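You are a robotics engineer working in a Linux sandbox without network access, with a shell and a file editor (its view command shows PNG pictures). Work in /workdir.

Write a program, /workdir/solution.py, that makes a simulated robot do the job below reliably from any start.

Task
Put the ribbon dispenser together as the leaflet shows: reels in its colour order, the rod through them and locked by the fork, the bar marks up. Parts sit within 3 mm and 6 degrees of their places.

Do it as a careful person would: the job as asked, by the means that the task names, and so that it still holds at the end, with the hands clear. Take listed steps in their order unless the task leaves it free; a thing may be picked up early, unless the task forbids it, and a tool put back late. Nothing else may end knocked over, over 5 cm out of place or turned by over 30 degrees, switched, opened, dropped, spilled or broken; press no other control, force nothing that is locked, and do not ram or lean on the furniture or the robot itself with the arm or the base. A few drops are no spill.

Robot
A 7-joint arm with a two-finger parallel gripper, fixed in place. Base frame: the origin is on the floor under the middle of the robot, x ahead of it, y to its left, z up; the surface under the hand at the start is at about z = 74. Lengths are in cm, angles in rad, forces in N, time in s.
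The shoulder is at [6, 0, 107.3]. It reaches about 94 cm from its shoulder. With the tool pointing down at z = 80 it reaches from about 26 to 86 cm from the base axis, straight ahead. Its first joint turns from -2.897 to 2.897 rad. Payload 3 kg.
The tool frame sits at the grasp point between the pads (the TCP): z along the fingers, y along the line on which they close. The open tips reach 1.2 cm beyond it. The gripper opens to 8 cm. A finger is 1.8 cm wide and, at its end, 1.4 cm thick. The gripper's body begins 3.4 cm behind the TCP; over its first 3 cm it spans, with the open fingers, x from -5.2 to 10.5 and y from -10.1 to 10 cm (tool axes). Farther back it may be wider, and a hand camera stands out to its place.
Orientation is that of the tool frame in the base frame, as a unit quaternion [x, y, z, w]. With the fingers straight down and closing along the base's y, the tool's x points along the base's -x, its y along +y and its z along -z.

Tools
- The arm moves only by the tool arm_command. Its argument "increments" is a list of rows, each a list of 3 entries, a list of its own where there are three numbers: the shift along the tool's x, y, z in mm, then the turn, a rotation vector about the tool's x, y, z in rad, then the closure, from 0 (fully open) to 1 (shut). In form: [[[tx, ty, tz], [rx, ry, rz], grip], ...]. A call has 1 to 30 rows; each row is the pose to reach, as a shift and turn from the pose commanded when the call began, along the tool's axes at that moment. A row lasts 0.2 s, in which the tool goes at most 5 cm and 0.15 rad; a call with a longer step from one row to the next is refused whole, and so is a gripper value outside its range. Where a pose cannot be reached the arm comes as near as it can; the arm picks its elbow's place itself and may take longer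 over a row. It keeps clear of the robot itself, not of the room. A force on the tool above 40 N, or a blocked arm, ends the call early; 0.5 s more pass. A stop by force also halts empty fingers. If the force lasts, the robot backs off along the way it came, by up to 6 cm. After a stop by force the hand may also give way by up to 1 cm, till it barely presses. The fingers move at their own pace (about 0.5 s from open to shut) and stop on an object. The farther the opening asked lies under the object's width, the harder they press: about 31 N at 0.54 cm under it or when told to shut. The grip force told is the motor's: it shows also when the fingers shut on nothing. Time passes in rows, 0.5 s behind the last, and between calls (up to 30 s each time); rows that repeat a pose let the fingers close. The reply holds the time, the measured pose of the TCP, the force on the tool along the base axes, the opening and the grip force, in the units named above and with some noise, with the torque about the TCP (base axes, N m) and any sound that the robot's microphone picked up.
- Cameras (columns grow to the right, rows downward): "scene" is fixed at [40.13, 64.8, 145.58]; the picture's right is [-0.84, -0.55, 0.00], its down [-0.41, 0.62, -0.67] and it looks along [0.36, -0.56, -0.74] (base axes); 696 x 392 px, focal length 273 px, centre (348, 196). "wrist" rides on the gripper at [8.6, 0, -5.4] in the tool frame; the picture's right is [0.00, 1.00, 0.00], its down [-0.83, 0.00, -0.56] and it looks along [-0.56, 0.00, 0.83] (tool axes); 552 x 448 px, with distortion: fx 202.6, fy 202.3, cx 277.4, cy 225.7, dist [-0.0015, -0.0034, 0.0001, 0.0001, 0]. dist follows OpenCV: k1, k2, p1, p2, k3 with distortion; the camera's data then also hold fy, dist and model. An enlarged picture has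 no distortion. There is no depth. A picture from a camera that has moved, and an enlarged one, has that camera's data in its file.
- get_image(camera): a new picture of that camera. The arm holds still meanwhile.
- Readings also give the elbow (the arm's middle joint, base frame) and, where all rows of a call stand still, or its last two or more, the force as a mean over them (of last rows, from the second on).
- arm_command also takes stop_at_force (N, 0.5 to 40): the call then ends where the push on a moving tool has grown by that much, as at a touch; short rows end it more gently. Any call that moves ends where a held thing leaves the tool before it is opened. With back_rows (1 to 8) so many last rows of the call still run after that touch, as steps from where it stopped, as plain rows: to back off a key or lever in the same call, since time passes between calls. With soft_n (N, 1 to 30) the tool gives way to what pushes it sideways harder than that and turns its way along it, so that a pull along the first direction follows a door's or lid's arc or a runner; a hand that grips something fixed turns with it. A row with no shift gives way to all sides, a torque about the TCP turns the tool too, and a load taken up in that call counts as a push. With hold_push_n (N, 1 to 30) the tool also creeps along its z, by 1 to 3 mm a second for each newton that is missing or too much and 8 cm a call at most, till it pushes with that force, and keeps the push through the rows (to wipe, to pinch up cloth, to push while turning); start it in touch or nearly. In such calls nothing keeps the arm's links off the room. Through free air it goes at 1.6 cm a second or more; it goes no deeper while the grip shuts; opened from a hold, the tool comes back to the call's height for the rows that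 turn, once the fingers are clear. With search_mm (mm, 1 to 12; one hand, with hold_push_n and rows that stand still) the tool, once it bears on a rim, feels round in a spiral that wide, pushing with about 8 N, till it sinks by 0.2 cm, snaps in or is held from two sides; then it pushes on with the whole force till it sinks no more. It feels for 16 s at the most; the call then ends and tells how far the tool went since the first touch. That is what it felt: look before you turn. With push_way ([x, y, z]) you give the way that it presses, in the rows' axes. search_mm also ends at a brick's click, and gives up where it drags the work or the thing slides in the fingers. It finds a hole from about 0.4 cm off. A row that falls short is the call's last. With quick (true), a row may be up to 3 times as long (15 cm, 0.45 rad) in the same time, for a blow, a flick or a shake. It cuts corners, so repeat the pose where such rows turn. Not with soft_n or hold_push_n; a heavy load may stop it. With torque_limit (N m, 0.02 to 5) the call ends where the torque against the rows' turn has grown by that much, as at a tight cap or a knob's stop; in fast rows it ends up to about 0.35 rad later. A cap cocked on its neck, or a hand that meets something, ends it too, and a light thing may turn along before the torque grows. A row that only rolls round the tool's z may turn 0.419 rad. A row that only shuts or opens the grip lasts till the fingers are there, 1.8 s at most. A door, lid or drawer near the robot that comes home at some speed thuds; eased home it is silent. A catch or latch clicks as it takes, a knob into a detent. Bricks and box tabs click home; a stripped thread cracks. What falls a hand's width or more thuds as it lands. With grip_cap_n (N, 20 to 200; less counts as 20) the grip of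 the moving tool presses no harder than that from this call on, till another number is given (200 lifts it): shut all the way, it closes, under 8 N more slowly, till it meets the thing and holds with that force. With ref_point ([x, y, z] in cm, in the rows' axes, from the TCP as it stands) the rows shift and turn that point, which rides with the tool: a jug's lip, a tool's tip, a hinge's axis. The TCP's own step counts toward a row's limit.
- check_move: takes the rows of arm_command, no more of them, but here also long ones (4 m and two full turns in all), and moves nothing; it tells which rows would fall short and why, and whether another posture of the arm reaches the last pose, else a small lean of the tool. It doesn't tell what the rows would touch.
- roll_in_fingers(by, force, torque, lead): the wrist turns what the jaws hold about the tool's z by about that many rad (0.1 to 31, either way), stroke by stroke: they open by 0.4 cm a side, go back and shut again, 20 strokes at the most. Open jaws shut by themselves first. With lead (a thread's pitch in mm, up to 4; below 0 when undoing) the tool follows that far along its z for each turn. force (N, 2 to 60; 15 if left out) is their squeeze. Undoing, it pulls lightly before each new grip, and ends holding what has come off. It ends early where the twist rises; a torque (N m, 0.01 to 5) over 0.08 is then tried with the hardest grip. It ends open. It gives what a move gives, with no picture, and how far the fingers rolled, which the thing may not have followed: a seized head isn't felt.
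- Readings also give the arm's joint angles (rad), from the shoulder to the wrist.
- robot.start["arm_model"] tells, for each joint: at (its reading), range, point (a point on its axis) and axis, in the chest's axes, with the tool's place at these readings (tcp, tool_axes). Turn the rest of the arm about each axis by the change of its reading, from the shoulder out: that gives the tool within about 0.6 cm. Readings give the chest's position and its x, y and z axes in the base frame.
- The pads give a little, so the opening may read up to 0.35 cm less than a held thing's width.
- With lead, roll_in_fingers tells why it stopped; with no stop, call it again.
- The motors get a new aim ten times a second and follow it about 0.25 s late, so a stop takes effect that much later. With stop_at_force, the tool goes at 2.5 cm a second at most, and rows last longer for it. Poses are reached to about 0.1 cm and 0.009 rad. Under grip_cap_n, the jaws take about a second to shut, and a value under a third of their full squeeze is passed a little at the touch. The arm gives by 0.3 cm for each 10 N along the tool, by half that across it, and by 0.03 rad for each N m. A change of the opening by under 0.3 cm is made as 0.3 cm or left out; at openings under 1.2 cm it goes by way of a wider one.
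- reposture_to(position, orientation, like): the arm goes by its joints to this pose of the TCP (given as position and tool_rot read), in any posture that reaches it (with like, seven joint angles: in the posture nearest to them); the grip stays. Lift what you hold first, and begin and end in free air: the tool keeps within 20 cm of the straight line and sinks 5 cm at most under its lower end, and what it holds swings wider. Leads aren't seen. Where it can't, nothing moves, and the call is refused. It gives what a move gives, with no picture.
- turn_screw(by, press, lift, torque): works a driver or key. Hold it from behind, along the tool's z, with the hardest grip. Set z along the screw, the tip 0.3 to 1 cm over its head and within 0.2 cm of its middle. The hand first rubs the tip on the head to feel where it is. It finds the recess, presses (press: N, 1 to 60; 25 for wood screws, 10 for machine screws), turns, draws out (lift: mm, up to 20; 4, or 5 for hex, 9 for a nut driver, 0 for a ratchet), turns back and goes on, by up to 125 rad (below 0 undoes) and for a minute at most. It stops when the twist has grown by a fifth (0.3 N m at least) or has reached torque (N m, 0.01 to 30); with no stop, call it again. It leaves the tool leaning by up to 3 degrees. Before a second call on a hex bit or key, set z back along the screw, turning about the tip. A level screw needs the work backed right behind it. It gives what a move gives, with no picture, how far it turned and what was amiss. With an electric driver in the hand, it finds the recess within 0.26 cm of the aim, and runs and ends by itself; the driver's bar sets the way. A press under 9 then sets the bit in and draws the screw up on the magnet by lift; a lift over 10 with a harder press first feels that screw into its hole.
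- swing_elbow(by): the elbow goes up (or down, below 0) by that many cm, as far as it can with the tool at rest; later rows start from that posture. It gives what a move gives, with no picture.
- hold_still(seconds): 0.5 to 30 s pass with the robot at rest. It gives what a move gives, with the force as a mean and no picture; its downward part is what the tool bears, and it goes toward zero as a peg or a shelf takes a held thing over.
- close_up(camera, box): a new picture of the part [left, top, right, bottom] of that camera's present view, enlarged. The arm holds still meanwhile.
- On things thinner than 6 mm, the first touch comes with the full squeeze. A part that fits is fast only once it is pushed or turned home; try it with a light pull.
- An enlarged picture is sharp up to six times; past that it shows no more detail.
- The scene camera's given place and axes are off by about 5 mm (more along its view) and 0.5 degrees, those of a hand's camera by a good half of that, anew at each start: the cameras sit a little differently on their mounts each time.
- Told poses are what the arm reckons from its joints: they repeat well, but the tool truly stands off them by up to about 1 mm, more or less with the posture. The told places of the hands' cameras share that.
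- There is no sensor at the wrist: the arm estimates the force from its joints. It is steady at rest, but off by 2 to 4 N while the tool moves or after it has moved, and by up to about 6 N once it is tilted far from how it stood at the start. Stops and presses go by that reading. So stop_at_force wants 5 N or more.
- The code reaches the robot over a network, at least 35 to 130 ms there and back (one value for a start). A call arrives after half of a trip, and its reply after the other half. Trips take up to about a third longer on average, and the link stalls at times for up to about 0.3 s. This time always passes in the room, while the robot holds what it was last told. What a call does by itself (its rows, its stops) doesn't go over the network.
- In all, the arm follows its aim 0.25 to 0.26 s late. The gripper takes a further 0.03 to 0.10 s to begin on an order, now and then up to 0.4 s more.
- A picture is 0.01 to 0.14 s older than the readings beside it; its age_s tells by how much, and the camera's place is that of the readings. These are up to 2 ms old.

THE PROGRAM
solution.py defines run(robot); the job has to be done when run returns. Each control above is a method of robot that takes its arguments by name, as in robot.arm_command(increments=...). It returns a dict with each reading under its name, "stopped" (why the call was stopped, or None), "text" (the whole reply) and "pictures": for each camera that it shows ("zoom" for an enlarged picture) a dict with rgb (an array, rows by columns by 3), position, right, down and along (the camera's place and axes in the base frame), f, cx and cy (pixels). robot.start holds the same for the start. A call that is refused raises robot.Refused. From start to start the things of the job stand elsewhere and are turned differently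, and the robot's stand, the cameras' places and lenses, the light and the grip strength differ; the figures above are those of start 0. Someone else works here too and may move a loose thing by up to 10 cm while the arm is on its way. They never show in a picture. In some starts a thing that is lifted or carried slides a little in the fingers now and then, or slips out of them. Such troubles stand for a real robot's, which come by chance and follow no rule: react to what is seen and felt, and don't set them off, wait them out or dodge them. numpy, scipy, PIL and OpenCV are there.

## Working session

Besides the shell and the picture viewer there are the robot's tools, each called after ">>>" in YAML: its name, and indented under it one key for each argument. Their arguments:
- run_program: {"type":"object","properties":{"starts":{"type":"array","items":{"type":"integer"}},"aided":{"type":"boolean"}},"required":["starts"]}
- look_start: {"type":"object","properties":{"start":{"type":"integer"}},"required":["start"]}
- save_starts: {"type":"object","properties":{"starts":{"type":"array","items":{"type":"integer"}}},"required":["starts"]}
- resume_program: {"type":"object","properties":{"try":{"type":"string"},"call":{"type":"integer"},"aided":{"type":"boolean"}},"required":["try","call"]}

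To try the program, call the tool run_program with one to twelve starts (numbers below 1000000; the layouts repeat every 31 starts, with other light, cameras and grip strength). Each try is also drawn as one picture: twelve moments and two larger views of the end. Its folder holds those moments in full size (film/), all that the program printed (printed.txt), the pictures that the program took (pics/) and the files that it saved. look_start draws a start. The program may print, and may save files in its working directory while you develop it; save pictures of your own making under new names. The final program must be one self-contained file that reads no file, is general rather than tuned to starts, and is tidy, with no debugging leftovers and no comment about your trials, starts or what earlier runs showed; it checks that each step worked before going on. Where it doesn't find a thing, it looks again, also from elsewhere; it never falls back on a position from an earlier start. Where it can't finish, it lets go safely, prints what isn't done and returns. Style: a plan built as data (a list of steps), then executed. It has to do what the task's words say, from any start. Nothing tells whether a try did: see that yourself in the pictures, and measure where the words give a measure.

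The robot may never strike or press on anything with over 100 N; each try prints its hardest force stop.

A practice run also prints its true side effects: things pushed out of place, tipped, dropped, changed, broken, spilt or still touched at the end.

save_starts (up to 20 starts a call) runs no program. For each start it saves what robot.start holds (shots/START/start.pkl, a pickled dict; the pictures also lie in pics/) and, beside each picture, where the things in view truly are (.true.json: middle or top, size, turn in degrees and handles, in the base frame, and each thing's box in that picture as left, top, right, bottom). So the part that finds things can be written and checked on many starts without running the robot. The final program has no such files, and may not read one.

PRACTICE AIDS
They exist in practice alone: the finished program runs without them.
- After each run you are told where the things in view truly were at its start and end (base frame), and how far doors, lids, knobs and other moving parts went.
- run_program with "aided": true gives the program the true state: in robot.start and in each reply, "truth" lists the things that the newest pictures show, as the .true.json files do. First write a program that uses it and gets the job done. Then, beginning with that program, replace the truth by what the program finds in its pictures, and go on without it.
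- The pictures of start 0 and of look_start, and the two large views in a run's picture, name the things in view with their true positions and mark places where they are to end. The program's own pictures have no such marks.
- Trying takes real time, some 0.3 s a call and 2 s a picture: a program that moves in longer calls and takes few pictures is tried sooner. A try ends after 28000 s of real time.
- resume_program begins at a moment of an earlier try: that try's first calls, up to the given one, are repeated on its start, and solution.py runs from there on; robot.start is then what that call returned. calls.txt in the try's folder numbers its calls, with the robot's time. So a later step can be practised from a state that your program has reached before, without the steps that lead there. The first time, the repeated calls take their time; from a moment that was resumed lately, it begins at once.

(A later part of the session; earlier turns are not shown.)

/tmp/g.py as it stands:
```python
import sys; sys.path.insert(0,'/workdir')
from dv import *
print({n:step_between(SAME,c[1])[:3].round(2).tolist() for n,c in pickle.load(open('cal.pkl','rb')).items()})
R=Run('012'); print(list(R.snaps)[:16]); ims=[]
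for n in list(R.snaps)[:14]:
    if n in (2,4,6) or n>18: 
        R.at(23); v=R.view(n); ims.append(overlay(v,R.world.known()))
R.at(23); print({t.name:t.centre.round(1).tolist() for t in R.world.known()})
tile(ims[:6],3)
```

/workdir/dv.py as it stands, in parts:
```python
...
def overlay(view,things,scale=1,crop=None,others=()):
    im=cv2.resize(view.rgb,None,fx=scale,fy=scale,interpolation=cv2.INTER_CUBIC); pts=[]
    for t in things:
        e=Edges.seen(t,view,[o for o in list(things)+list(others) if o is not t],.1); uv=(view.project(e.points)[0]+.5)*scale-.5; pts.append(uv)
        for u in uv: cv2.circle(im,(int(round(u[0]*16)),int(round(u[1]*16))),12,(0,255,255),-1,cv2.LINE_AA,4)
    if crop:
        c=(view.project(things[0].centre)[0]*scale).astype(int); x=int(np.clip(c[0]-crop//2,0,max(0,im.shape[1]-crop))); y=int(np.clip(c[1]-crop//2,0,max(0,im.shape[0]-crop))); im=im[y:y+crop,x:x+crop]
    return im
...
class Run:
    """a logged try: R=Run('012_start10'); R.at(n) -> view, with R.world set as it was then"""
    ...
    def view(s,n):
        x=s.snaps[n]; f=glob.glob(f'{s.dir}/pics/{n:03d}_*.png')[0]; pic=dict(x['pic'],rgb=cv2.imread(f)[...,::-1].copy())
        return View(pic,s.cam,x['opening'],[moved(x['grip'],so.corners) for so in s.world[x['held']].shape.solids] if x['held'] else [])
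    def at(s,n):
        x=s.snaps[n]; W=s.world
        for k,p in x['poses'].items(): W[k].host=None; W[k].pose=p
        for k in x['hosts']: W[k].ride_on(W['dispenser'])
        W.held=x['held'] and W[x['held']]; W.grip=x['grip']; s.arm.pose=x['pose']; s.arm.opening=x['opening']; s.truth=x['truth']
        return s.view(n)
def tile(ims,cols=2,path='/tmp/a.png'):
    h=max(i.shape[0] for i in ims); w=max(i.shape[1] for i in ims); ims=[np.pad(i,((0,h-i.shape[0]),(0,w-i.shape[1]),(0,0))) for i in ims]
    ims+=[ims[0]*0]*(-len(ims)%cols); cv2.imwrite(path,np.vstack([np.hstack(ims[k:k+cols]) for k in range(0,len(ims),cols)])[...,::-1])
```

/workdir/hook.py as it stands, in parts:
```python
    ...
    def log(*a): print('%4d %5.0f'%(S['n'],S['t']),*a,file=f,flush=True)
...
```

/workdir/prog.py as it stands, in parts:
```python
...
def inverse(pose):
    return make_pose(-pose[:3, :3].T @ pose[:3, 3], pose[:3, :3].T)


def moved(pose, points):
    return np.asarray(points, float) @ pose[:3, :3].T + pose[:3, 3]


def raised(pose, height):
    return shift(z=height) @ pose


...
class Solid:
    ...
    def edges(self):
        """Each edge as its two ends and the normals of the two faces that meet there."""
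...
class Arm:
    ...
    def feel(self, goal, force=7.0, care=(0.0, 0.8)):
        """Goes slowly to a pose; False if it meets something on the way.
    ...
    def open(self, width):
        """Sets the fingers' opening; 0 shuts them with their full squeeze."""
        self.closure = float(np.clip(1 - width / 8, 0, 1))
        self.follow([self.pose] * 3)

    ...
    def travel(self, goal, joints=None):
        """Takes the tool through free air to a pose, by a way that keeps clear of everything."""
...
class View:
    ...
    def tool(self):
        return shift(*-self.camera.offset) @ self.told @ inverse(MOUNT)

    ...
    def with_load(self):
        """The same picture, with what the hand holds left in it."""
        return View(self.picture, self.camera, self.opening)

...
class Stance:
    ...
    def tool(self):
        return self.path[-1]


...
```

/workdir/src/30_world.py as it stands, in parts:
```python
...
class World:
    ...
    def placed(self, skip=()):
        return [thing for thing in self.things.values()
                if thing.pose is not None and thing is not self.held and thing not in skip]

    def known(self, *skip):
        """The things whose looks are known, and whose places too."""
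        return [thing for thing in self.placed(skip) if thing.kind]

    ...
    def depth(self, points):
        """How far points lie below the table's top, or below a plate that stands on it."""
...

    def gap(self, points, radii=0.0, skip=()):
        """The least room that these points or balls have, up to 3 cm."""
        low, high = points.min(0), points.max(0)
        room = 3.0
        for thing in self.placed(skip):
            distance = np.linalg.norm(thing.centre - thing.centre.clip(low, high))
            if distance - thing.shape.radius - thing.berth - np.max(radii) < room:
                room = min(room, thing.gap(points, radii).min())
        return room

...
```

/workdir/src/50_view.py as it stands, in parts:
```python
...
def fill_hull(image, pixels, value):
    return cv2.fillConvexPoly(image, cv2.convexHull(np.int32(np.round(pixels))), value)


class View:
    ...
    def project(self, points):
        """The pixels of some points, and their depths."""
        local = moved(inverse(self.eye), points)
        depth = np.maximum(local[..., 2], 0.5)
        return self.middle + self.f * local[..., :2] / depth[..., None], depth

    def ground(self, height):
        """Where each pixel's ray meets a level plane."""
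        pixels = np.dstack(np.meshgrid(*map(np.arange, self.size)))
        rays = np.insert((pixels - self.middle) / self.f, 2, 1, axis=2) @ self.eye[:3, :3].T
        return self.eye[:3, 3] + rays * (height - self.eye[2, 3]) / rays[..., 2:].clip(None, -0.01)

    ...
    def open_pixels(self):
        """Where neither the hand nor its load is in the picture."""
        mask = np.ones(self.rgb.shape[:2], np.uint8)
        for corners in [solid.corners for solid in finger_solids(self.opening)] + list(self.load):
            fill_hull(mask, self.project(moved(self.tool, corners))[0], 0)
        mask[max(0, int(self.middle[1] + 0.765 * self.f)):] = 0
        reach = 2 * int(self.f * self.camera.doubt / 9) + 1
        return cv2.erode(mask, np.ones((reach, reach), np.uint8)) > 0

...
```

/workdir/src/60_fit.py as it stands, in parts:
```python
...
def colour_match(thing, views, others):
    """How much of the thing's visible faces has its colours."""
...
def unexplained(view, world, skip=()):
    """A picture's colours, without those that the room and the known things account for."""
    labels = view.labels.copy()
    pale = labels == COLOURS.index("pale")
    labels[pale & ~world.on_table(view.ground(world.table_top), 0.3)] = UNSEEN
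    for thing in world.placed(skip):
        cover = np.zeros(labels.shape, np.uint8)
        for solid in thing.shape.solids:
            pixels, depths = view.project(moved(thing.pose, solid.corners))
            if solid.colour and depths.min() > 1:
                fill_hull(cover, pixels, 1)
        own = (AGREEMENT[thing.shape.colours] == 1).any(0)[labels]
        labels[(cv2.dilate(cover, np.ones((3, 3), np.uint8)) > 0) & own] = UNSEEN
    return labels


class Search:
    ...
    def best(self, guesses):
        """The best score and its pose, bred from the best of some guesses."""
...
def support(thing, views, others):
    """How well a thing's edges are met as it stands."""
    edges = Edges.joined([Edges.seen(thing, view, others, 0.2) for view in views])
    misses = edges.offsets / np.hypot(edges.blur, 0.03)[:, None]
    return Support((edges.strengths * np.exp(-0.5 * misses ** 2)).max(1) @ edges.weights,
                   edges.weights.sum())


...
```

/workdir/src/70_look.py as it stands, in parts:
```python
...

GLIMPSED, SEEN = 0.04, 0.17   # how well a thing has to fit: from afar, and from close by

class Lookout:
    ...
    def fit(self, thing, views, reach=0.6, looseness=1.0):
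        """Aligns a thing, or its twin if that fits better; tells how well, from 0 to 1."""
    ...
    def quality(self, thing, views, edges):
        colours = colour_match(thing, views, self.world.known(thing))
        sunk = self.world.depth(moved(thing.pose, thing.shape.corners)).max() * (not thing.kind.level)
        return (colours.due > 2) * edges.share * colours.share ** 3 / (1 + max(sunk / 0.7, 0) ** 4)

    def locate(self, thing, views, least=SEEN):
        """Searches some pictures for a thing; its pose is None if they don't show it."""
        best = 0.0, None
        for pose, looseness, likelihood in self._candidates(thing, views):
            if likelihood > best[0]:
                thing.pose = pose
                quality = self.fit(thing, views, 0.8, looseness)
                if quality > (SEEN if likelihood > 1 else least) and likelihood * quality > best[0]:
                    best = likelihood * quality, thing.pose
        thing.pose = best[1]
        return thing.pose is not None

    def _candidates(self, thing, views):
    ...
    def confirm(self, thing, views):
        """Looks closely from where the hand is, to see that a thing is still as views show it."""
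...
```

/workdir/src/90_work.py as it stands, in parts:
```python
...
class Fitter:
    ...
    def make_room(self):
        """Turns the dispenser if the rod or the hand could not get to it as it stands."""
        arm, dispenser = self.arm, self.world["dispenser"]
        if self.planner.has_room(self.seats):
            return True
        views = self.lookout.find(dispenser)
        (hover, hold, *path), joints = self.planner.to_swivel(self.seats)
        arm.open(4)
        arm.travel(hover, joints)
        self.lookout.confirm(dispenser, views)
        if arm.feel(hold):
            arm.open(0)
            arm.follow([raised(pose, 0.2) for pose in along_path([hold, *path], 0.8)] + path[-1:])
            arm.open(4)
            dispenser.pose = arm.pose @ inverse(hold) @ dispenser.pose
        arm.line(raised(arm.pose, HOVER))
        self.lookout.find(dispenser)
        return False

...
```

View /tmp/a.png

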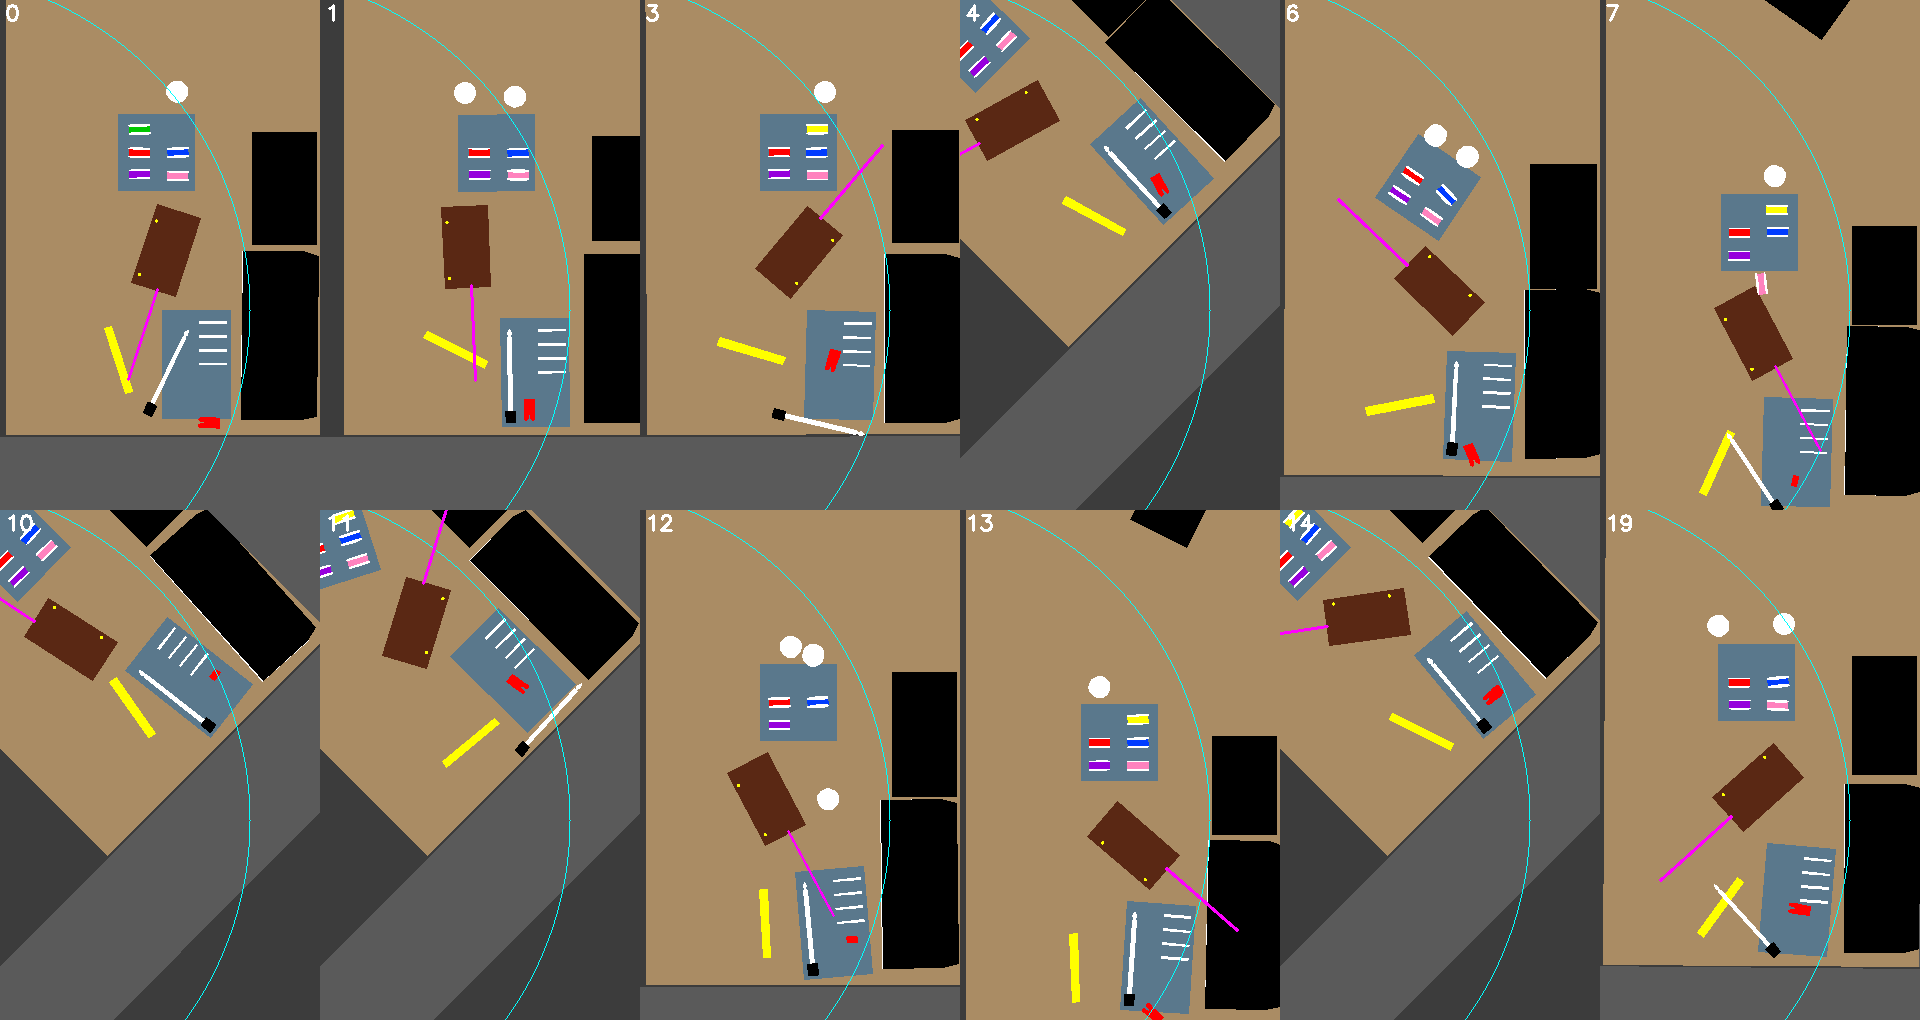

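```bash
cd /workdir; ls runs/012_start10/pics | grep png | tr '\n' ' '; head -12 runs/012_start10/calls.txt | cut -c1-200; du -sh runs; df -h /workdir | tail -1
```

```text
000_scene.png 000_wrist.png 002_wrist.png 004_wrist.png 007_wrist.png 010_wrist.png 012_wrist.png 015_zoom.png 017_zoom.png 020_zoom.png 022_zoom.png 025_wrist.png 026_zoom.png 028_wrist.png 031_wrist.png 033_wrist.png 036_wrist.png 039_wrist.png 041_wrist.png 044_wrist.png 046_wrist.png 062_wrist.png 066_wrist.png 068_wrist.png 070_wrist.png 087_wrist.png 089_wrist.png 091_wrist.png 095_wrist.png 110_wrist.png 113_wrist.png 115_wrist.png 118_wrist.png 121_wrist.png 124_wrist.png 126_wrist.png 128_wrist.png 131_wrist.png 133_wrist.png 135_wrist.png 137_wrist.png 140_wrist.png 142_wrist.png 144_wrist.png 146_wrist.png 149_wrist.png 151_wrist.png 153_wrist.png 155_wrist.png 158_wrist.png 160_wrist.png 1 1.7 s reposture_to
2 1.8 s get_image
3 4.5 s arm_command
4 4.6 s get_image
5 6.8 s reposture_to
6 6.8 s get_image
7 13.4 s reposture_to
8 13.4 s get_image
9 17.2 s reposture_to
10 17.2 s get_image
11 20.7 s reposture_to
12 20.8 s close_up
475M	runs
/dev/vda        252G  1.9G   80G   3% /
```

```bash
cd /workdir; python3 - <<'EOF'
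p='dv.py'; s=open(p).read()
s=s.replace("f=glob.glob(f'{s.dir}/pics/{n:03d}_*.png')[0]","f=sorted(glob.glob(f'{s.dir}/pics/*.png'))[2+list(s.snaps).index(n)]"); open(p,'w').write(s)
EOF
python3 /tmp/g.py | tail -1
```

```text
{'dispenser': [40.1, 45.3, 77.2], 'leaflet': [81.0, 56.6, 87.1], 'board': [69.7, 35.7, 75.6], 'tray': [26.7, 68.3, 74.8], 'bar': [55.6, 28.2, 74.6], 'red reel': [23.1, 65.0, 77.0], 'pink reel': [34.0, 67.7, 77.1], 'yellow reel': [19.2, 82.3, 75.4], 'green reel': [19.1, 69.0, 77.0], 'blue reel': [30.0, 71.6, 77.0], 'purple reel': [27.3, 60.6, 77.4], 'divider 1': [64.1, 45.5, 76.8], 'divider 2': [66.8, 43.4, 76.8], 'divider 3': [69.5, 41.2, 76.8], 'divider 4': [72.3, 39.0, 76.8], 'rod': [67.1, 30.4, 75.8], 'fork': [77.3, 36.4, 77.7]}
```

View /tmp/a.png

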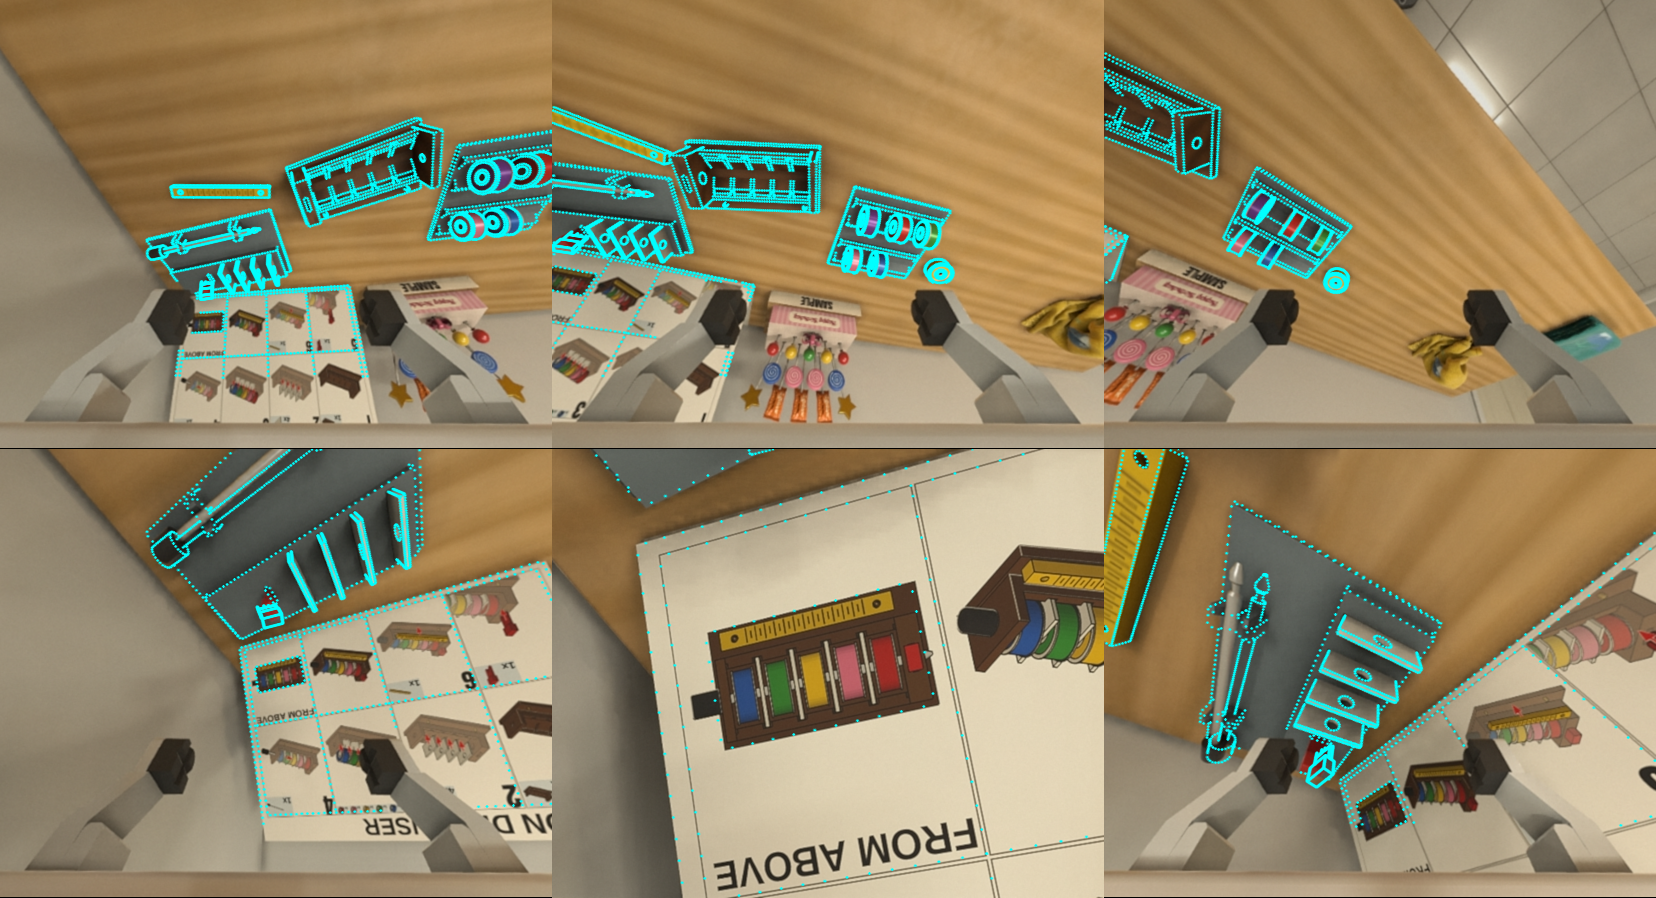

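```bash
cd /workdir; python3 - <<'EOF'
p='/workdir/src/50_view.py'; s=open(p).read()
s=s.replace('''    def ground(self, height):''','''    def cover(self, mask, corners, value):
        """Paints what a convex solid covers of the picture, as far as it lies ahead."""
        depths = moved(inverse(self.eye), corners)[:, 2] - 1
        ahead, behind = corners[depths > 0, None], corners[depths <= 0]
        parts = depths[depths > 0, None] / (depths[depths > 0, None] - depths[depths <= 0])
        cut = (ahead + parts[..., None] * (behind - ahead)).reshape(-1, 3)
        if len(ahead):
            fill_hull(mask, self.project(np.vstack([ahead[:, 0], cut]))[0], value)

    def ground(self, height):''')
s=s.replace("fill_hull(mask, self.project(moved(self.tool, corners))[0], 0)","self.cover(mask, moved(self.tool, corners), 0)")
open(p,'w').write(s)
p='/workdir/src/60_fit.py'; s=open(p).read()
s=s.replace('''            pixels, depths = view.project(moved(thing.pose, solid.corners))
            if solid.colour and depths.min() > 1:
                fill_hull(cover, pixels, 1)
''','''            if solid.colour:
                view.cover(cover, moved(thing.pose, solid.corners), 1)
''')
open(p,'w').write(s)
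p='/workdir/src/70_look.py'; s=open(p).read()
s=s.replace('''        sunk = self.world.depth(moved(thing.pose, thing.shape.corners)).max() * (not thing.kind.level)
        return (colours.due > 2) * edges.share * colours.share ** 3 / (1 + max(sunk / 0.7, 0) ** 4)
''','''        sunk = 0 if thing.kind.level else self.world.sunk(thing)
        return (colours.due > 2) * edges.share * colours.share ** 3 / (1 + (sunk / 0.7) ** 4)
''')
s=s.replace('''                    best = likelihood * quality, thing.pose
''','''                    best = likelihood * quality, thing.pose
            if best[0] > PLAIN:
                break
''').replace('''GLIMPSED, SEEN = 0.04, 0.17   # how well a thing has to fit: from afar, and from close by''','''GLIMPSED, SEEN, PLAIN = 0.04, 0.17, 0.4   # how well a thing fits: from afar, near by, past doubt''')
open(p,'w').write(s)
p='/workdir/src/30_world.py'; s=open(p).read()
s=s.replace('''    def gap(self, points, radii=0.0, skip=()):''','''    def sunk(self, thing):
        """How deep a loose thing would be in the table, or in the leaflet or the clutter."""
        points = moved(thing.pose, thing.shape.probes)
        solid = [each for each in self.placed() if each.name in ("leaflet", "clutter")]
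        return max(0, self.depth(points).max(), *(-each.gap(points).min() - 1 for each in solid))

    def gap(self, points, radii=0.0, skip=()):''')
open(p,'w').write(s)
p='/workdir/src/90_work.py'; s=open(p).read()
s=s.replace('''        arm.travel(hover, joints)
        if not arm.feel(raised(start''','''        arm.travel(hover, joints)
        self.lookout.confirm(thing, views)
        if not arm.feel(raised(start''')
open(p,'w').write(s)
EOF
python3 build.py hook.py; cat > /tmp/g.py <<'EOF'
import sys; sys.path.insert(0,'/workdir')
from dv import *
R=Run('012'); R.at(23); V=[R.view(23),R.view(25)]; T=R.world['divider 1']; p=T.pose
print(R.look.fit(T,V,.8,.3),T.centre); o=R.world.known(T); print(support(T,V,o),colour_match(T,V,o)); T.pose=p
print(R.look.locate(T,V),T.centre)
EOF
python3 /tmp/g.py
```

```text
0.724545861373175 [64.088 45.508 76.866]
Support(met=np.float64(30.223953507990995), due=np.float64(37.16807316223211)) Support(met=np.float64(15.143596505246226), due=np.float64(15.649166324317964))
True [64.088 45.508 76.866]
```

>>> run_program:
  starts: [10]
  aided: true

```text
start 10: the program ran to its end; ended at 1079 s after 648 calls; force stops 0; side effects: none; picture: runs/013_start10/film.png
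truly, at the start (base frame, cm): ribbon dispenser middle [40.0, 45.4, 77.2], turned 147.0 degrees; ribbon reel middle [23.1, 64.8, 77.2], turned -45.0 degrees; ribbon reel middle [34.0, 67.5, 77.2], turned -45.0 degrees; ribbon reel middle [19.1, 82.0, 75.1], turned -27.0 degrees; ribbon reel middle [19.0, 68.9, 77.2], turned -45.0 degrees; ribbon reel middle [29.9, 71.6, 77.2], turned -45.0 degrees; reel divider middle [64.1, 45.5, 76.8], turned -38.0 degrees; reel divider middle [66.8, 43.3, 76.8], turned -38.0 degrees; reel divider middle [69.6, 41.2, 76.8], turned -38.0 degrees; reel divider middle [72.3, 39.0, 76.8], turned -38.0 degrees; reel rod middle [66.3, 30.1, 76.8], turned -38.0 degrees; locking fork middle [75.8, 36.2, 77.4], turned -38.0 degrees; measuring bar middle [55.5, 28.1, 74.7], turned -54.0 degrees; parts board middle [69.7, 35.7, 75.6], turned -38.0 degrees
truly, at the end (base frame, cm): ribbon dispenser middle [40.0, 45.4, 77.2], turned 147.0 degrees; ribbon reel middle [44.6, 41.1, 78.0], turned -33.0 degrees; ribbon reel middle [41.8, 42.9, 78.0], turned -33.0 degrees; ribbon reel middle [38.9, 44.8, 78.1], turned 147.0 degrees; ribbon reel middle [36.0, 46.6, 78.0], turned -33.0 degrees; ribbon reel middle [33.3, 48.3, 78.0], turned 147.0 degrees; reel divider middle [43.2, 42.1, 77.4], turned -33.0 degrees; reel divider middle [40.4, 43.9, 77.4], turned -33.0 degrees; reel divider middle [37.5, 45.7, 77.4], turned 147.0 degrees; reel divider middle [34.6, 47.5, 77.4], turned 147.0 degrees; reel rod middle [13.9, 52.3, 75.1], turned 60.0 degrees; locking fork middle [75.9, 36.3, 77.4], turned -38.0 degrees; measuring bar middle [55.5, 28.1, 74.7], turned -54.0 degrees; purple ribbon reel middle [27.3, 60.8, 77.2], turned -45.0 degrees
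fit the divider 1: the divider 1 doesn't go in
fit the divider 2: the divider 2 has slid in the fingers
fit the rod: the rod has slipped out of the fingers
fit the rod: the arm was stopped on its way: stopped in row 1: the held thing left the tool; the commanded pose is now the measured one
fit the rod: the dispenser is no longer where it was
fit the rod: the dispenser is no longer where it was
fit the rod: the rod is not to be found
fit the rod: the dispenser is no longer where it was
fit the rod: the dispenser is no longer where it was
fit the rod: the rod is not to be found
fit the rod: the rod is not to be found
Not done: fit the rod; fit the fork; fit the bar
calls 648 pictures 208 robot s 1079 real s 995
```

```bash
cd /workdir; sed 's/the force on the tool changed by as much as was asked; the commanded po/force/' runs/013_start10/log.txt | sed -n '8,200p' | cut -c1-130 | head -150
```

```text
  21    45 INSTALL divider 1
  25    53   find divider 1 [64.08 45.5  76.88] err[-0.02  0.    0.08]
  25    53   take w6.70 c0.0 -1/-0 r0.65
  28    57   confirm [64.05 45.52 76.77] err[-0.05  0.02 -0.03] q0.82(e0.92)
  32    65   took 6.64
  32    65   insert 0/0 r0.45
  34    70   grip [-0.09 -0.03 -0.02] [1.  1.1 0. ] q0.79(e0.86) [ 0.04 -0.04 -0.08]
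  34    70   disp [38.89 44.77 73.98] yaw 147.14 q0.42(e0.47)
  36    72   grip [-0.09 -0.03 -0.02] [1.  0.6 0.1] q0.74(e0.85) [ 0.02  0.03 -0.05]
  36    72   disp [38.86 44.81 73.98] yaw 146.91 q0.34(e0.38)
  38    75      stopped: stopped in row 6: forces [42.91, 42.21, 80.6] [-0.4, -0.3, 2.8]
  38    75   misses [1.74 0.04 0.2 ] [ 0.02 -0.03  1.74]
  41    79      stopped: stopped in row 6: forces [42.87, 42.07, 80.59] [-0.1, 1.1, 1.6]
  41    79   misses [1.73 0.11 0.33] [-0.02  0.11  1.73]
  44    83      stopped: stopped in row 6: forces [43.04, 42.31, 80.58] [0.4, 0.5, 2.6]
  44    83   misses [1.72 0.19 0.25] [-0.03 -0.18  1.72]
  47    86      stopped: stopped in row 6: forces [42.74, 41.97, 80.58] [0.3, 0.3, 2.9]
  47    86   misses [1.72 0.27 0.36] [0.03 0.27 1.72]
  50    90      stopped: stopped in row 6: forces [43.08, 42.42, 80.61] [0.1, 0.9, 1.5]
  50    90   misses [1.75 0.3  0.4 ] [ 0.01 -0.3   1.75]
  53    94      stopped: stopped in row 6: forces [42.68, 41.9, 80.56] [-0.3, 0.5, 2.2]
  53    94   misses [1.7  0.36 0.46] [0.04 0.36 1.7 ]
  56    98      stopped: stopped in row 6: forces [43.1, 42.54, 80.58] [0.1, 0.4, 1.7]
  56    98   misses [1.72 0.42 0.28] [ 0.05 -0.41  1.72]
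  58   100 !! _insert the divider 1 doesn't go in
  58   100 INSTALL divider 1
  58   100   insert 1/1 r0.40
  60   106   grip [-0.02 -0.01 -0.  ] [ 0.3  0.  -0. ] q0.67(e0.77) [-0.08  0.03 -0.15]
  60   106   disp [38.9  44.71 73.98] yaw 147.42 q0.51(e0.57)
  62   108   grip [-0.01 -0.01 -0.01] [ 0.3 -0.2  0.1] q0.59(e0.76) [-0.01  0.03 -0.09]
  62   108   disp [38.93 44.75 73.98] yaw 147.35 q0.33(e0.55)
  64   112   misses [-0.01  0.03  0.42] [ 0.03 -0.01 -0.01]
  66   115 INSTALL divider 1
  70   120   find divider 1 [43.19 42.08 77.42] err[-0.01 -0.02  0.02]
  70   120   misses [0.04 0.11 0.23] [-0.09 -0.05  0.04]
  70   120 INSTALL divider 2
  74   126   find divider 2 [66.82 43.36 76.77] err[ 0.02  0.06 -0.03]
  74   126   take w6.70 c0.0 -0/-0 r0.65
  77   130   confirm [66.8  43.39 76.77] err[-0.    0.09 -0.03] q0.78(e0.88)
  81   138   took 6.63
  81   138   insert 0/0 r0.45
  83   144   grip [-0.07 -0.    0.53] [ 0.1  1.  -0. ] q0.76(e0.87) [ 0.01 -0.03 -0.02]
  83   144   disp [38.85 44.75 73.98] yaw 147.34 q0.46(e0.52)
  83   144 !! _insert the divider 2 has slid in the fingers
  83   144 INSTALL divider 2
  83   144   insert 1/0 r0.45
  85   149   grip [-0.04 -0.01  0.03] [ 0.  -0.1 -0. ] q0.66(e0.76) [-0.05  0.09 -0.13]
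  85   149   disp [38.89 44.74 73.98] yaw 147.49 q0.43(e0.55)
  87   151   grip [-0.02 -0.01  0.02] [-0.1 -0.3 -0. ] q0.66(e0.76) [-0.04  0.04 -0.1 ]
  87   151   disp [38.95 44.76 73.98] yaw 147.46 q0.28(e0.53)
  89   155   misses [-0.03  0.03  0.09] [ 0.02 -0.02 -0.03]
  91   158 INSTALL divider 2
  95   164   find divider 2 [40.37 43.84 77.43] err[-0.03  0.04  0.03]
  95   164   misses [0.05 0.09 0.31] [-0.09 -0.03  0.05]
  95   164 INSTALL divider 3
 100   170   find divider 3 [69.57 41.18 76.77] err[-0.03 -0.02 -0.03]
 100   170   take w6.70 c0.0 0/0 r0.65
 103   176   confirm [69.57 41.16 76.73] err[-0.03 -0.04 -0.07] q0.79(e0.86)
 107   184   took 6.68
 107   184   insert -0/-0 r0.45
 109   188   grip [-0.   -0.01  0.02] [0.1 1.5 0.2] q0.68(e0.77) [-0.03  0.08 -0.15]
 109   188   disp [38.88 44.75 73.98] yaw 147.46 q0.43(e0.50)
 111   191   grip [ 0.02 -0.02  0.  ] [0.1 1.2 0.1] q0.67(e0.78) [ 0.    0.08 -0.06]
 111   191   disp [38.87 44.81 73.98] yaw 147.43 q0.50(e0.58)
 113   195   misses [0.02 0.04 0.33] [ 0.04 -0.02  0.02]
 115   198 INSTALL divider 3
 119   203   find divider 3 [37.51 45.68 77.42] err[ 0.01 -0.02  0.02]
 119   203   misses [0.04 0.05 0.18] [-0.01 -0.05  0.04]
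 119   203 INSTALL divider 4
 124   211   find divider 4 [72.31 39.01 76.83] err[0.01 0.01 0.03]
 124   211   take w6.70 c0.0 0/0 r0.65
 127   217   confirm [72.31 38.98 76.75] err[ 0.01 -0.02 -0.05] q0.76(e0.82)
 131   225   took 6.63
 131   225   insert -0/-0 r0.45
 134   230   grip [-0.02 -0.02  0.08] [0.3 1.5 0.1] q0.64(e0.76) [-0.02  0.08 -0.08]
 134   230   disp [38.81 44.78 73.98] yaw 147.40 q0.50(e0.50)
 136   232   grip [-0.02 -0.02  0.08] [0.3 1.2 0.1] q0.74(e0.84) [-0.02  0.08 -0.1 ]
 136   232   disp [38.77 44.84 73.98] yaw 147.26 q0.31(e0.39)
 138   236   misses [-0.02  0.04  0.36] [ 0.04  0.01 -0.02]
 140   240 INSTALL divider 4
 144   245   find divider 4 [34.58 47.47 77.41] err[-0.02 -0.03  0.01]
 144   245   misses [0.03 0.12 0.51] [0.12 0.02 0.03]
 144   245 INSTALL red reel
 148   251   find red reel [23.11 64.86 77.18] err[ 0.01  0.06 -0.02]
 148   251   take w5.08 c0.0 -0/-0 r0.86
 151   257   confirm [23.11 64.82 77.15] err[ 0.01  0.02 -0.05] q0.52(e0.70)
 155   265   took 5.10
 155   265   insert 0/0 r0.24
 159   270   grip [-0.02 -0.01  0.03] [ 0.1 -0.4 -0.3] q0.25(e0.45) [ 0.02  0.03 -0.03]
 159   270   disp [38.92 44.72 73.98] yaw 147.37 q0.45(e0.50)
 161   272   grip [-0.03 -0.03  0.04] [ 0.1  0.5 -0.7] q0.22(e0.40) [-0.04 -0.04 -0.05]
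 161   272   disp [38.98 44.7  73.98] yaw 147.33 q0.36(e0.42)
 163   277   misses [0.01 0.06 0.17] [-0.04  0.05  0.01]
 165   281 INSTALL red reel
 169   285   find red reel [44.56 41.11 78.08] err[-0.04  0.01  0.08]
 169   285   misses [0.05 0.12 0.54] [-0.11  0.03  0.05]
 169   285 INSTALL pink reel
 173   291   find pink reel [34.02 67.53 77.19] err[ 0.02  0.03 -0.01]
 173   291   take w5.08 c0.0 -1/0 r0.86
 176   296   confirm [34.01 67.57 77.13] err[ 0.01  0.07 -0.07] q0.56(e0.71)
 180   305   took 5.10
 180   305   insert -0/-0 r0.24
 182   307   grip [ 0.   -0.02  0.  ] [-0.1  0.   0. ] q0.42(e0.55) [-0.08  0.04 -0.14]
 182   307   disp [38.87 44.73 73.98] yaw 147.62 q0.51(e0.55)
 184   309   grip [ 0.01 -0.02 -0.02] [-0.1  0.5 -0.3] q0.33(e0.44) [-0.01  0.1  -0.11]
 184   309   disp [38.94 44.75 73.98] yaw 147.50 q0.21(e0.44)
 186   314   misses [0.03 0.03 0.1 ] [-0.01 -0.02  0.03]
 188   317 INSTALL pink reel
 192   322   find pink reel [41.74 42.96 77.98] err[-0.06  0.06 -0.02]
 192   322   misses [-0.04  0.07  1.3 ] [-0.07  0.01 -0.04]
 192   322 INSTALL yellow reel
 197   332   find yellow reel [19.14 82.   75.04] err[ 0.04  0.   -0.06]
 197   332   take w5.08 c0.4 -49/1 r0.10
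 201   341   confirm [19.13 82.   75.03] err[ 0.03  0.   -0.07] q0.42(e0.52)
 205   348   took 5.12
 205   348   set down 40/0 r0.27 [10.93 52.31 76.8 ]
 210   360      stopped: stopped in row 13: force [10.84, 52.33, 76.75] [0.1, 0.6, 3.3]
 212   363 INSTALL yellow reel
 220   377   find yellow reel [11.13 52.87 76.49] err[ 0.03 -0.03 -0.11]
 220   377   take w5.08 c0.0 0/0 r0.86
 223   382   confirm [11.1  52.88 76.53] err[-0.   -0.02 -0.07] q0.52(e0.68)
 227   390   took 5.05
 227   390   insert 0/0 r0.24
 230   394   grip [-0.14 -0.03  0.14] [-0.1 -0.4  0.3] q0.33(e0.43) [ 0.02 -0.05 -0.16]
 230   394   disp [38.86 44.75 73.98] yaw 147.32 q0.48(e0.54)
 232   395   grip [-0.1  -0.02  0.1 ] [-0.1  0.1  0.1] q0.31(e0.41) [ 0.03 -0.01 -0.05]
 232   395   disp [38.89 44.73 73.98] yaw 147.31 q0.38(e0.47)
 234   401   misses [0.04 0.09 0.06] [-0.06  0.07  0.04]
 236   404 INSTALL yellow reel
 240   408   find yellow reel [38.9  44.76 78.01] err[ 0.    0.06 -0.09]
 240   408   misses [-0.01  0.03  0.22] [-0.02 -0.02 -0.01]
 240   408 INSTALL green reel
 244   415   find green reel [19.04 68.98 77.17] err[ 0.04 -0.02 -0.03]
 244   415   take w5.08 c0.0 -0/0 r0.86
 247   420   confirm [19.01 68.98 77.14] err[ 0.01 -0.02 -0.06] q0.55(e0.70)
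 251   429   took 5.10
 251   429   insert 0/0 r0.24
 255   435   grip [-0.22 -0.01  0.02] [0.1 2.2 0.1] q0.32(e0.48) [ 0.15 -0.06 -0.17]
 255   435   disp [38.83 44.77 73.98] yaw 147.29 q0.43(e0.52)
 257   437   grip [-0.26 -0.02  0.04] [0.1 2.9 0.1] q0.31(e0.46) [ 0.13 -0.15 -0.27]
 257   437   disp [38.8  44.79 73.98] yaw 147.45 q0.28(e0.42)
 259   442   misses [-0.06  0.05  0.07] [-0.02 -0.05 -0.06]
 261   445 INSTALL green reel
 265   450   find green reel [36.22 46.46 77.97] err[ 0.22 -0.14 -0.03]
 265   450   misses [-0.05  0.17  7.02] [-0.16 -0.03 -0.05]
 265   450   take w5.08 c0.0 7/0 r0.08
 268   457   confirm [36.2  46.47 77.97] err[ 0.2  -0.13 -0.03] q0.39(e0.58)
 272   465   took 5.13
 272   465   insert -0/-0 r0.24
 274   470   grip [ 0.17 -0.02  0.07] [-0.   5.4 -0.5] q0.31(e0.50) [-0.04  0.07 -0.07]
```

```bash
cd /workdir; cat > lg.sh <<'EOF'
#!/bin/bash
# lg.sh run from to : log lines between two call numbers
sed 's/the force on the tool changed by as much as was asked; the commanded po/force/; s/stopped: stopped in/stop/' runs/$1*/log.txt | awk -v a=$2 -v b=${3:-99999} '$1>=a && $1<=b' | cut -c1-140 | tr -s ' '
EOF
chmod +x lg.sh; ./lg.sh 013 274 | head -90
```

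```text
 274 470 grip [ 0.17 -0.02 0.07] [-0. 5.4 -0.5] q0.31(e0.50) [-0.04 0.07 -0.07]
 274 470 disp [38.95 44.73 73.98] yaw 147.50 q0.35(e0.51)
 276 472 grip [ 0.18 -0.01 0.05] [-0. 6.1 -0.3] q0.29(e0.45) [-0.1 0.08 -0.1 ]
 276 472 disp [38.79 44.82 73.98] yaw 147.22 q0.35(e0.44)
 278 477 misses [0.02 0.07 0.29] [ 0.07 -0. 0.02]
 280 480 INSTALL green reel
 284 485 find green reel [36.24 46.45 77.96] err[ 0.24 -0.15 -0.04]
 284 485 misses [-0.06 0.17 6.97] [-0.17 -0.01 -0.06]
 284 485 take w5.08 c0.2 3/-0 r0.21
 287 493 confirm [36.24 46.48 77.88] err[ 0.24 -0.12 -0.12] q0.53(e0.75)
 291 501 took 5.12
 291 501 set down 10/0 r0.41 [11.17 52.85 77.24]
 295 512 stop row 12: force [11.21, 52.87, 77.23] [-1.0, 0.9, 2.3]
 297 516 INSTALL green reel
 301 521 find green reel [11.77 52.59 76.53] err[-0.03 -0.01 -0.07]
 301 521 take w5.08 c0.0 0/0 r0.86
 304 524 confirm [11.78 52.61 76.53] err[-0.02 0.01 -0.07] q0.62(e0.71)
 308 533 took 5.10
 308 533 insert -0/-0 r0.24
 311 536 grip [-0.17 -0.02 0.02] [-0.1 -0.4 0. ] q0.34(e0.53) [-0.09 0.04 -0.05]
 311 536 disp [38.93 44.77 73.98] yaw 147.44 q0.48(e0.52)
 313 538 grip [-0.14 -0.01 0.01] [-0.1 -0.4 0.2] q0.22(e0.42) [-0.02 0.08 -0.14]
 313 538 disp [38.81 44.83 73.98] yaw 147.27 q0.47(e0.50)
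 315 543 misses [-0.01 0.03 0.4 ] [-0.03 0.01 -0.01]
 317 546 INSTALL green reel
 321 551 find green reel [36.35 46.39 78. ] err[ 0.25 -0.11 0. ]
 321 551 misses [-0.02 0.29 6.25] [-0.29 -0.02 -0.02]
 321 551 take w5.08 c0.0 6/0 r0.13
 324 556 confirm [36.36 46.39 77.96] err[ 0.26 -0.11 -0.04] q0.40(e0.57)
 328 564 took 5.12
 328 564 insert -0/-0 r0.24
 331 571 grip [ 0.16 -0.02 0.04] [-0. 5.4 -0.1] q0.33(e0.52) [-0.09 0.03 -0.11]
 331 571 disp [38.97 44.73 73.98] yaw 147.37 q0.33(e0.52)
 333 572 grip [ 0.17 -0.02 0.02] [-0.1 6.4 -0.2] q0.30(e0.46) [-0.06 0.06 -0.06]
 333 572 disp [38.94 44.76 73.98] yaw 147.65 q0.40(e0.43)
 335 578 misses [0.03 0.12 0.4 ] [0.11 0.03 0.03]
 337 581 INSTALL green reel
 341 586 find green reel [36.06 46.57 78.02] err[ 0.06 -0.03 0.02]
 341 586 misses [-0. 0.06 0.51] [ 0.06 0. -0. ]
 341 586 INSTALL blue reel
 346 593 find blue reel [29.96 71.68 77.19] err[ 0.06 -0.02 -0.01]
 346 593 take w5.08 c0.0 -0/0 r0.86
 349 597 confirm [29.92 71.68 77.14] err[ 0.02 -0.02 -0.06] q0.54(e0.70)
 353 605 took 5.10
 353 605 insert 0/0 r0.24
 356 610 grip [-0.12 -0.02 0.03] [-0. 0.2 -0.3] q0.33(e0.48) [ 0.01 -0.04 -0.17]
 356 610 disp [38.82 44.72 73.98] yaw 147.09 q0.49(e0.53)
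 358 612 grip [-0.09 -0.03 0.01] [-0. 0.3 -0.6] q0.27(e0.44) [-0.01 -0.11 -0.06]
 358 612 disp [38.82 44.77 73.98] yaw 147.23 q0.55(e0.55)
 360 618 misses [-0.02 0.01 0.19] [-0.01 -0.01 -0.02]
 362 621 INSTALL blue reel
 366 626 find blue reel [33.44 48.25 78.08] err[ 0.14 -0.05 0.08]
 366 626 misses [0.06 0.14 3.17] [-0.14 -0. 0.06]
 366 626 INSTALL rod
 370 632 find rod [66.34 30.14 76.62] err[ 0.04 0.04 -0.18]
 370 632 misses [-31.44 2.9 174.68] [-31.44 -2.54 -1.4 ]
 370 632 take w0.88 c0.0 -1/-0 r0.58
 373 637 confirm [66.32 30.11 76.68] err[ 0.02 0.01 -0.12] q0.52(e0.76)
 377 645 !! _take the rod has slipped out of the fingers
 377 645 INSTALL rod
 378 645 stop row 1: the held thing left the tool; the commanded pose is now the measured one [72.02, 25.53, 81.49] [-0.8, 0.6, 0.0]
 378 645 !! find the arm was stopped on its way: stopped in row 1: the held thing left the tool; the commanded pose is now the measured on
 378 645 INSTALL rod
 382 650 find rod [66.25 29.53 76.15] err[ 0.05 0.03 -0.25]
 382 650 misses [-31.69 2.73 173.67] [-31.69 -1.98 -1.88]
 382 650 take w0.88 c0.0 6/0 r0.50
 385 656 confirm [66.14 29.53 76.24] err[-0.06 0.03 -0.16] q0.46(e0.81)
 389 665 took 0.78
 389 665 insert -0/-0 r0.46
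 394 672 grip [ 0.08 -0.05 0.2 ] [ 0. -1.7 -0.2] q0.40(e0.59) [ 0.2 -0.03 -0.36]
 398 678 find dispenser [40.1 45.31 77.18] err[ 0.1 -0.09 -0.02]
 398 678 !! check_dispenser the dispenser is no longer where it was
 398 678 INSTALL rod
 398 678 insert -2/0 r0.44
 400 684 grip [ 0.09 -0. 0.11] [ 0. -0.6 0.1] q0.40(e0.59) [ 0.21 -0.06 -0.41]
 404 689 find dispenser [40.06 45.31 77.19] err[ 0.06 -0.09 -0.01]
 404 689 !! check_dispenser the dispenser is no longer where it was
 404 689 INSTALL rod
 404 689 set down -0/0 r0.24 [ 6.41 52.13 75.42]
 407 700 stop row 13: force [6.38, 52.21, 75.4] [-1.4, 1.5, 3.1]
 409 703 INSTALL rod
 413 708 find rod [13.77 52.19 74.43] err[ 0.07 0.09 -0.47]
 413 708 take w0.88 c0.4 3/0 r0.49
 416 715 confirm [13.79 52.1 74.65] err[ 0.09 0. -0.25] q0.23(e0.75)
 420 723 took 0.79
 420 723 set down 2/0 r0.46 [10.3 58.54 75.97]
 422 729 stop row 14: force [10.32, 58.6, 75.76] [-0.8, 0.0, 2.4]
 424 732 INSTALL rod
 428 737 find rod [14. 52.14 74.59] err[-0. -0.06 -0.31]
 428 737 take w0.88 c0.4 2/0 r0.27
```

View /workdir/runs/013_start10/film.png

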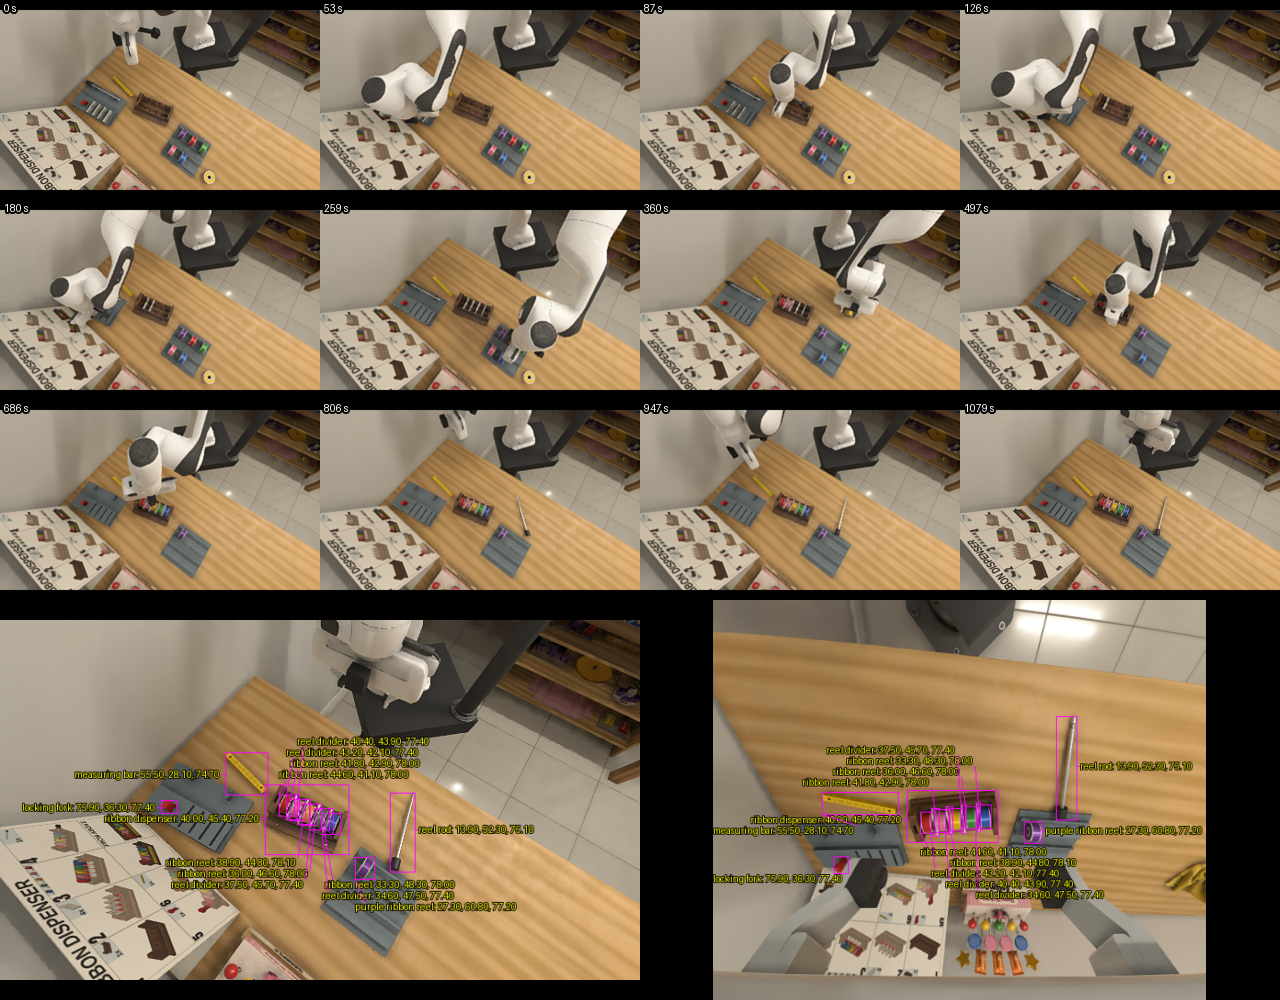

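```bash
cd /workdir; cat > /tmp/g.py <<'EOF'
import sys; sys.path.insert(0,'/workdir')
from dv import *
R=Run('013'); ims=[]
R.at(23); D=R.world['dispenser']
for n in (12,14): ims.append(overlay(R.view(n),[D],1.5))
for n in (36,161):
    v=R.at(n); T=R.world.held; T.pose=v.tool@R.world.grip; ims.append(overlay(v.with_load(),[T,R.world['dispenser']],1.5))
tile(ims,2)
EOF
python3 /tmp/g.py
```

```text
(no output)
```

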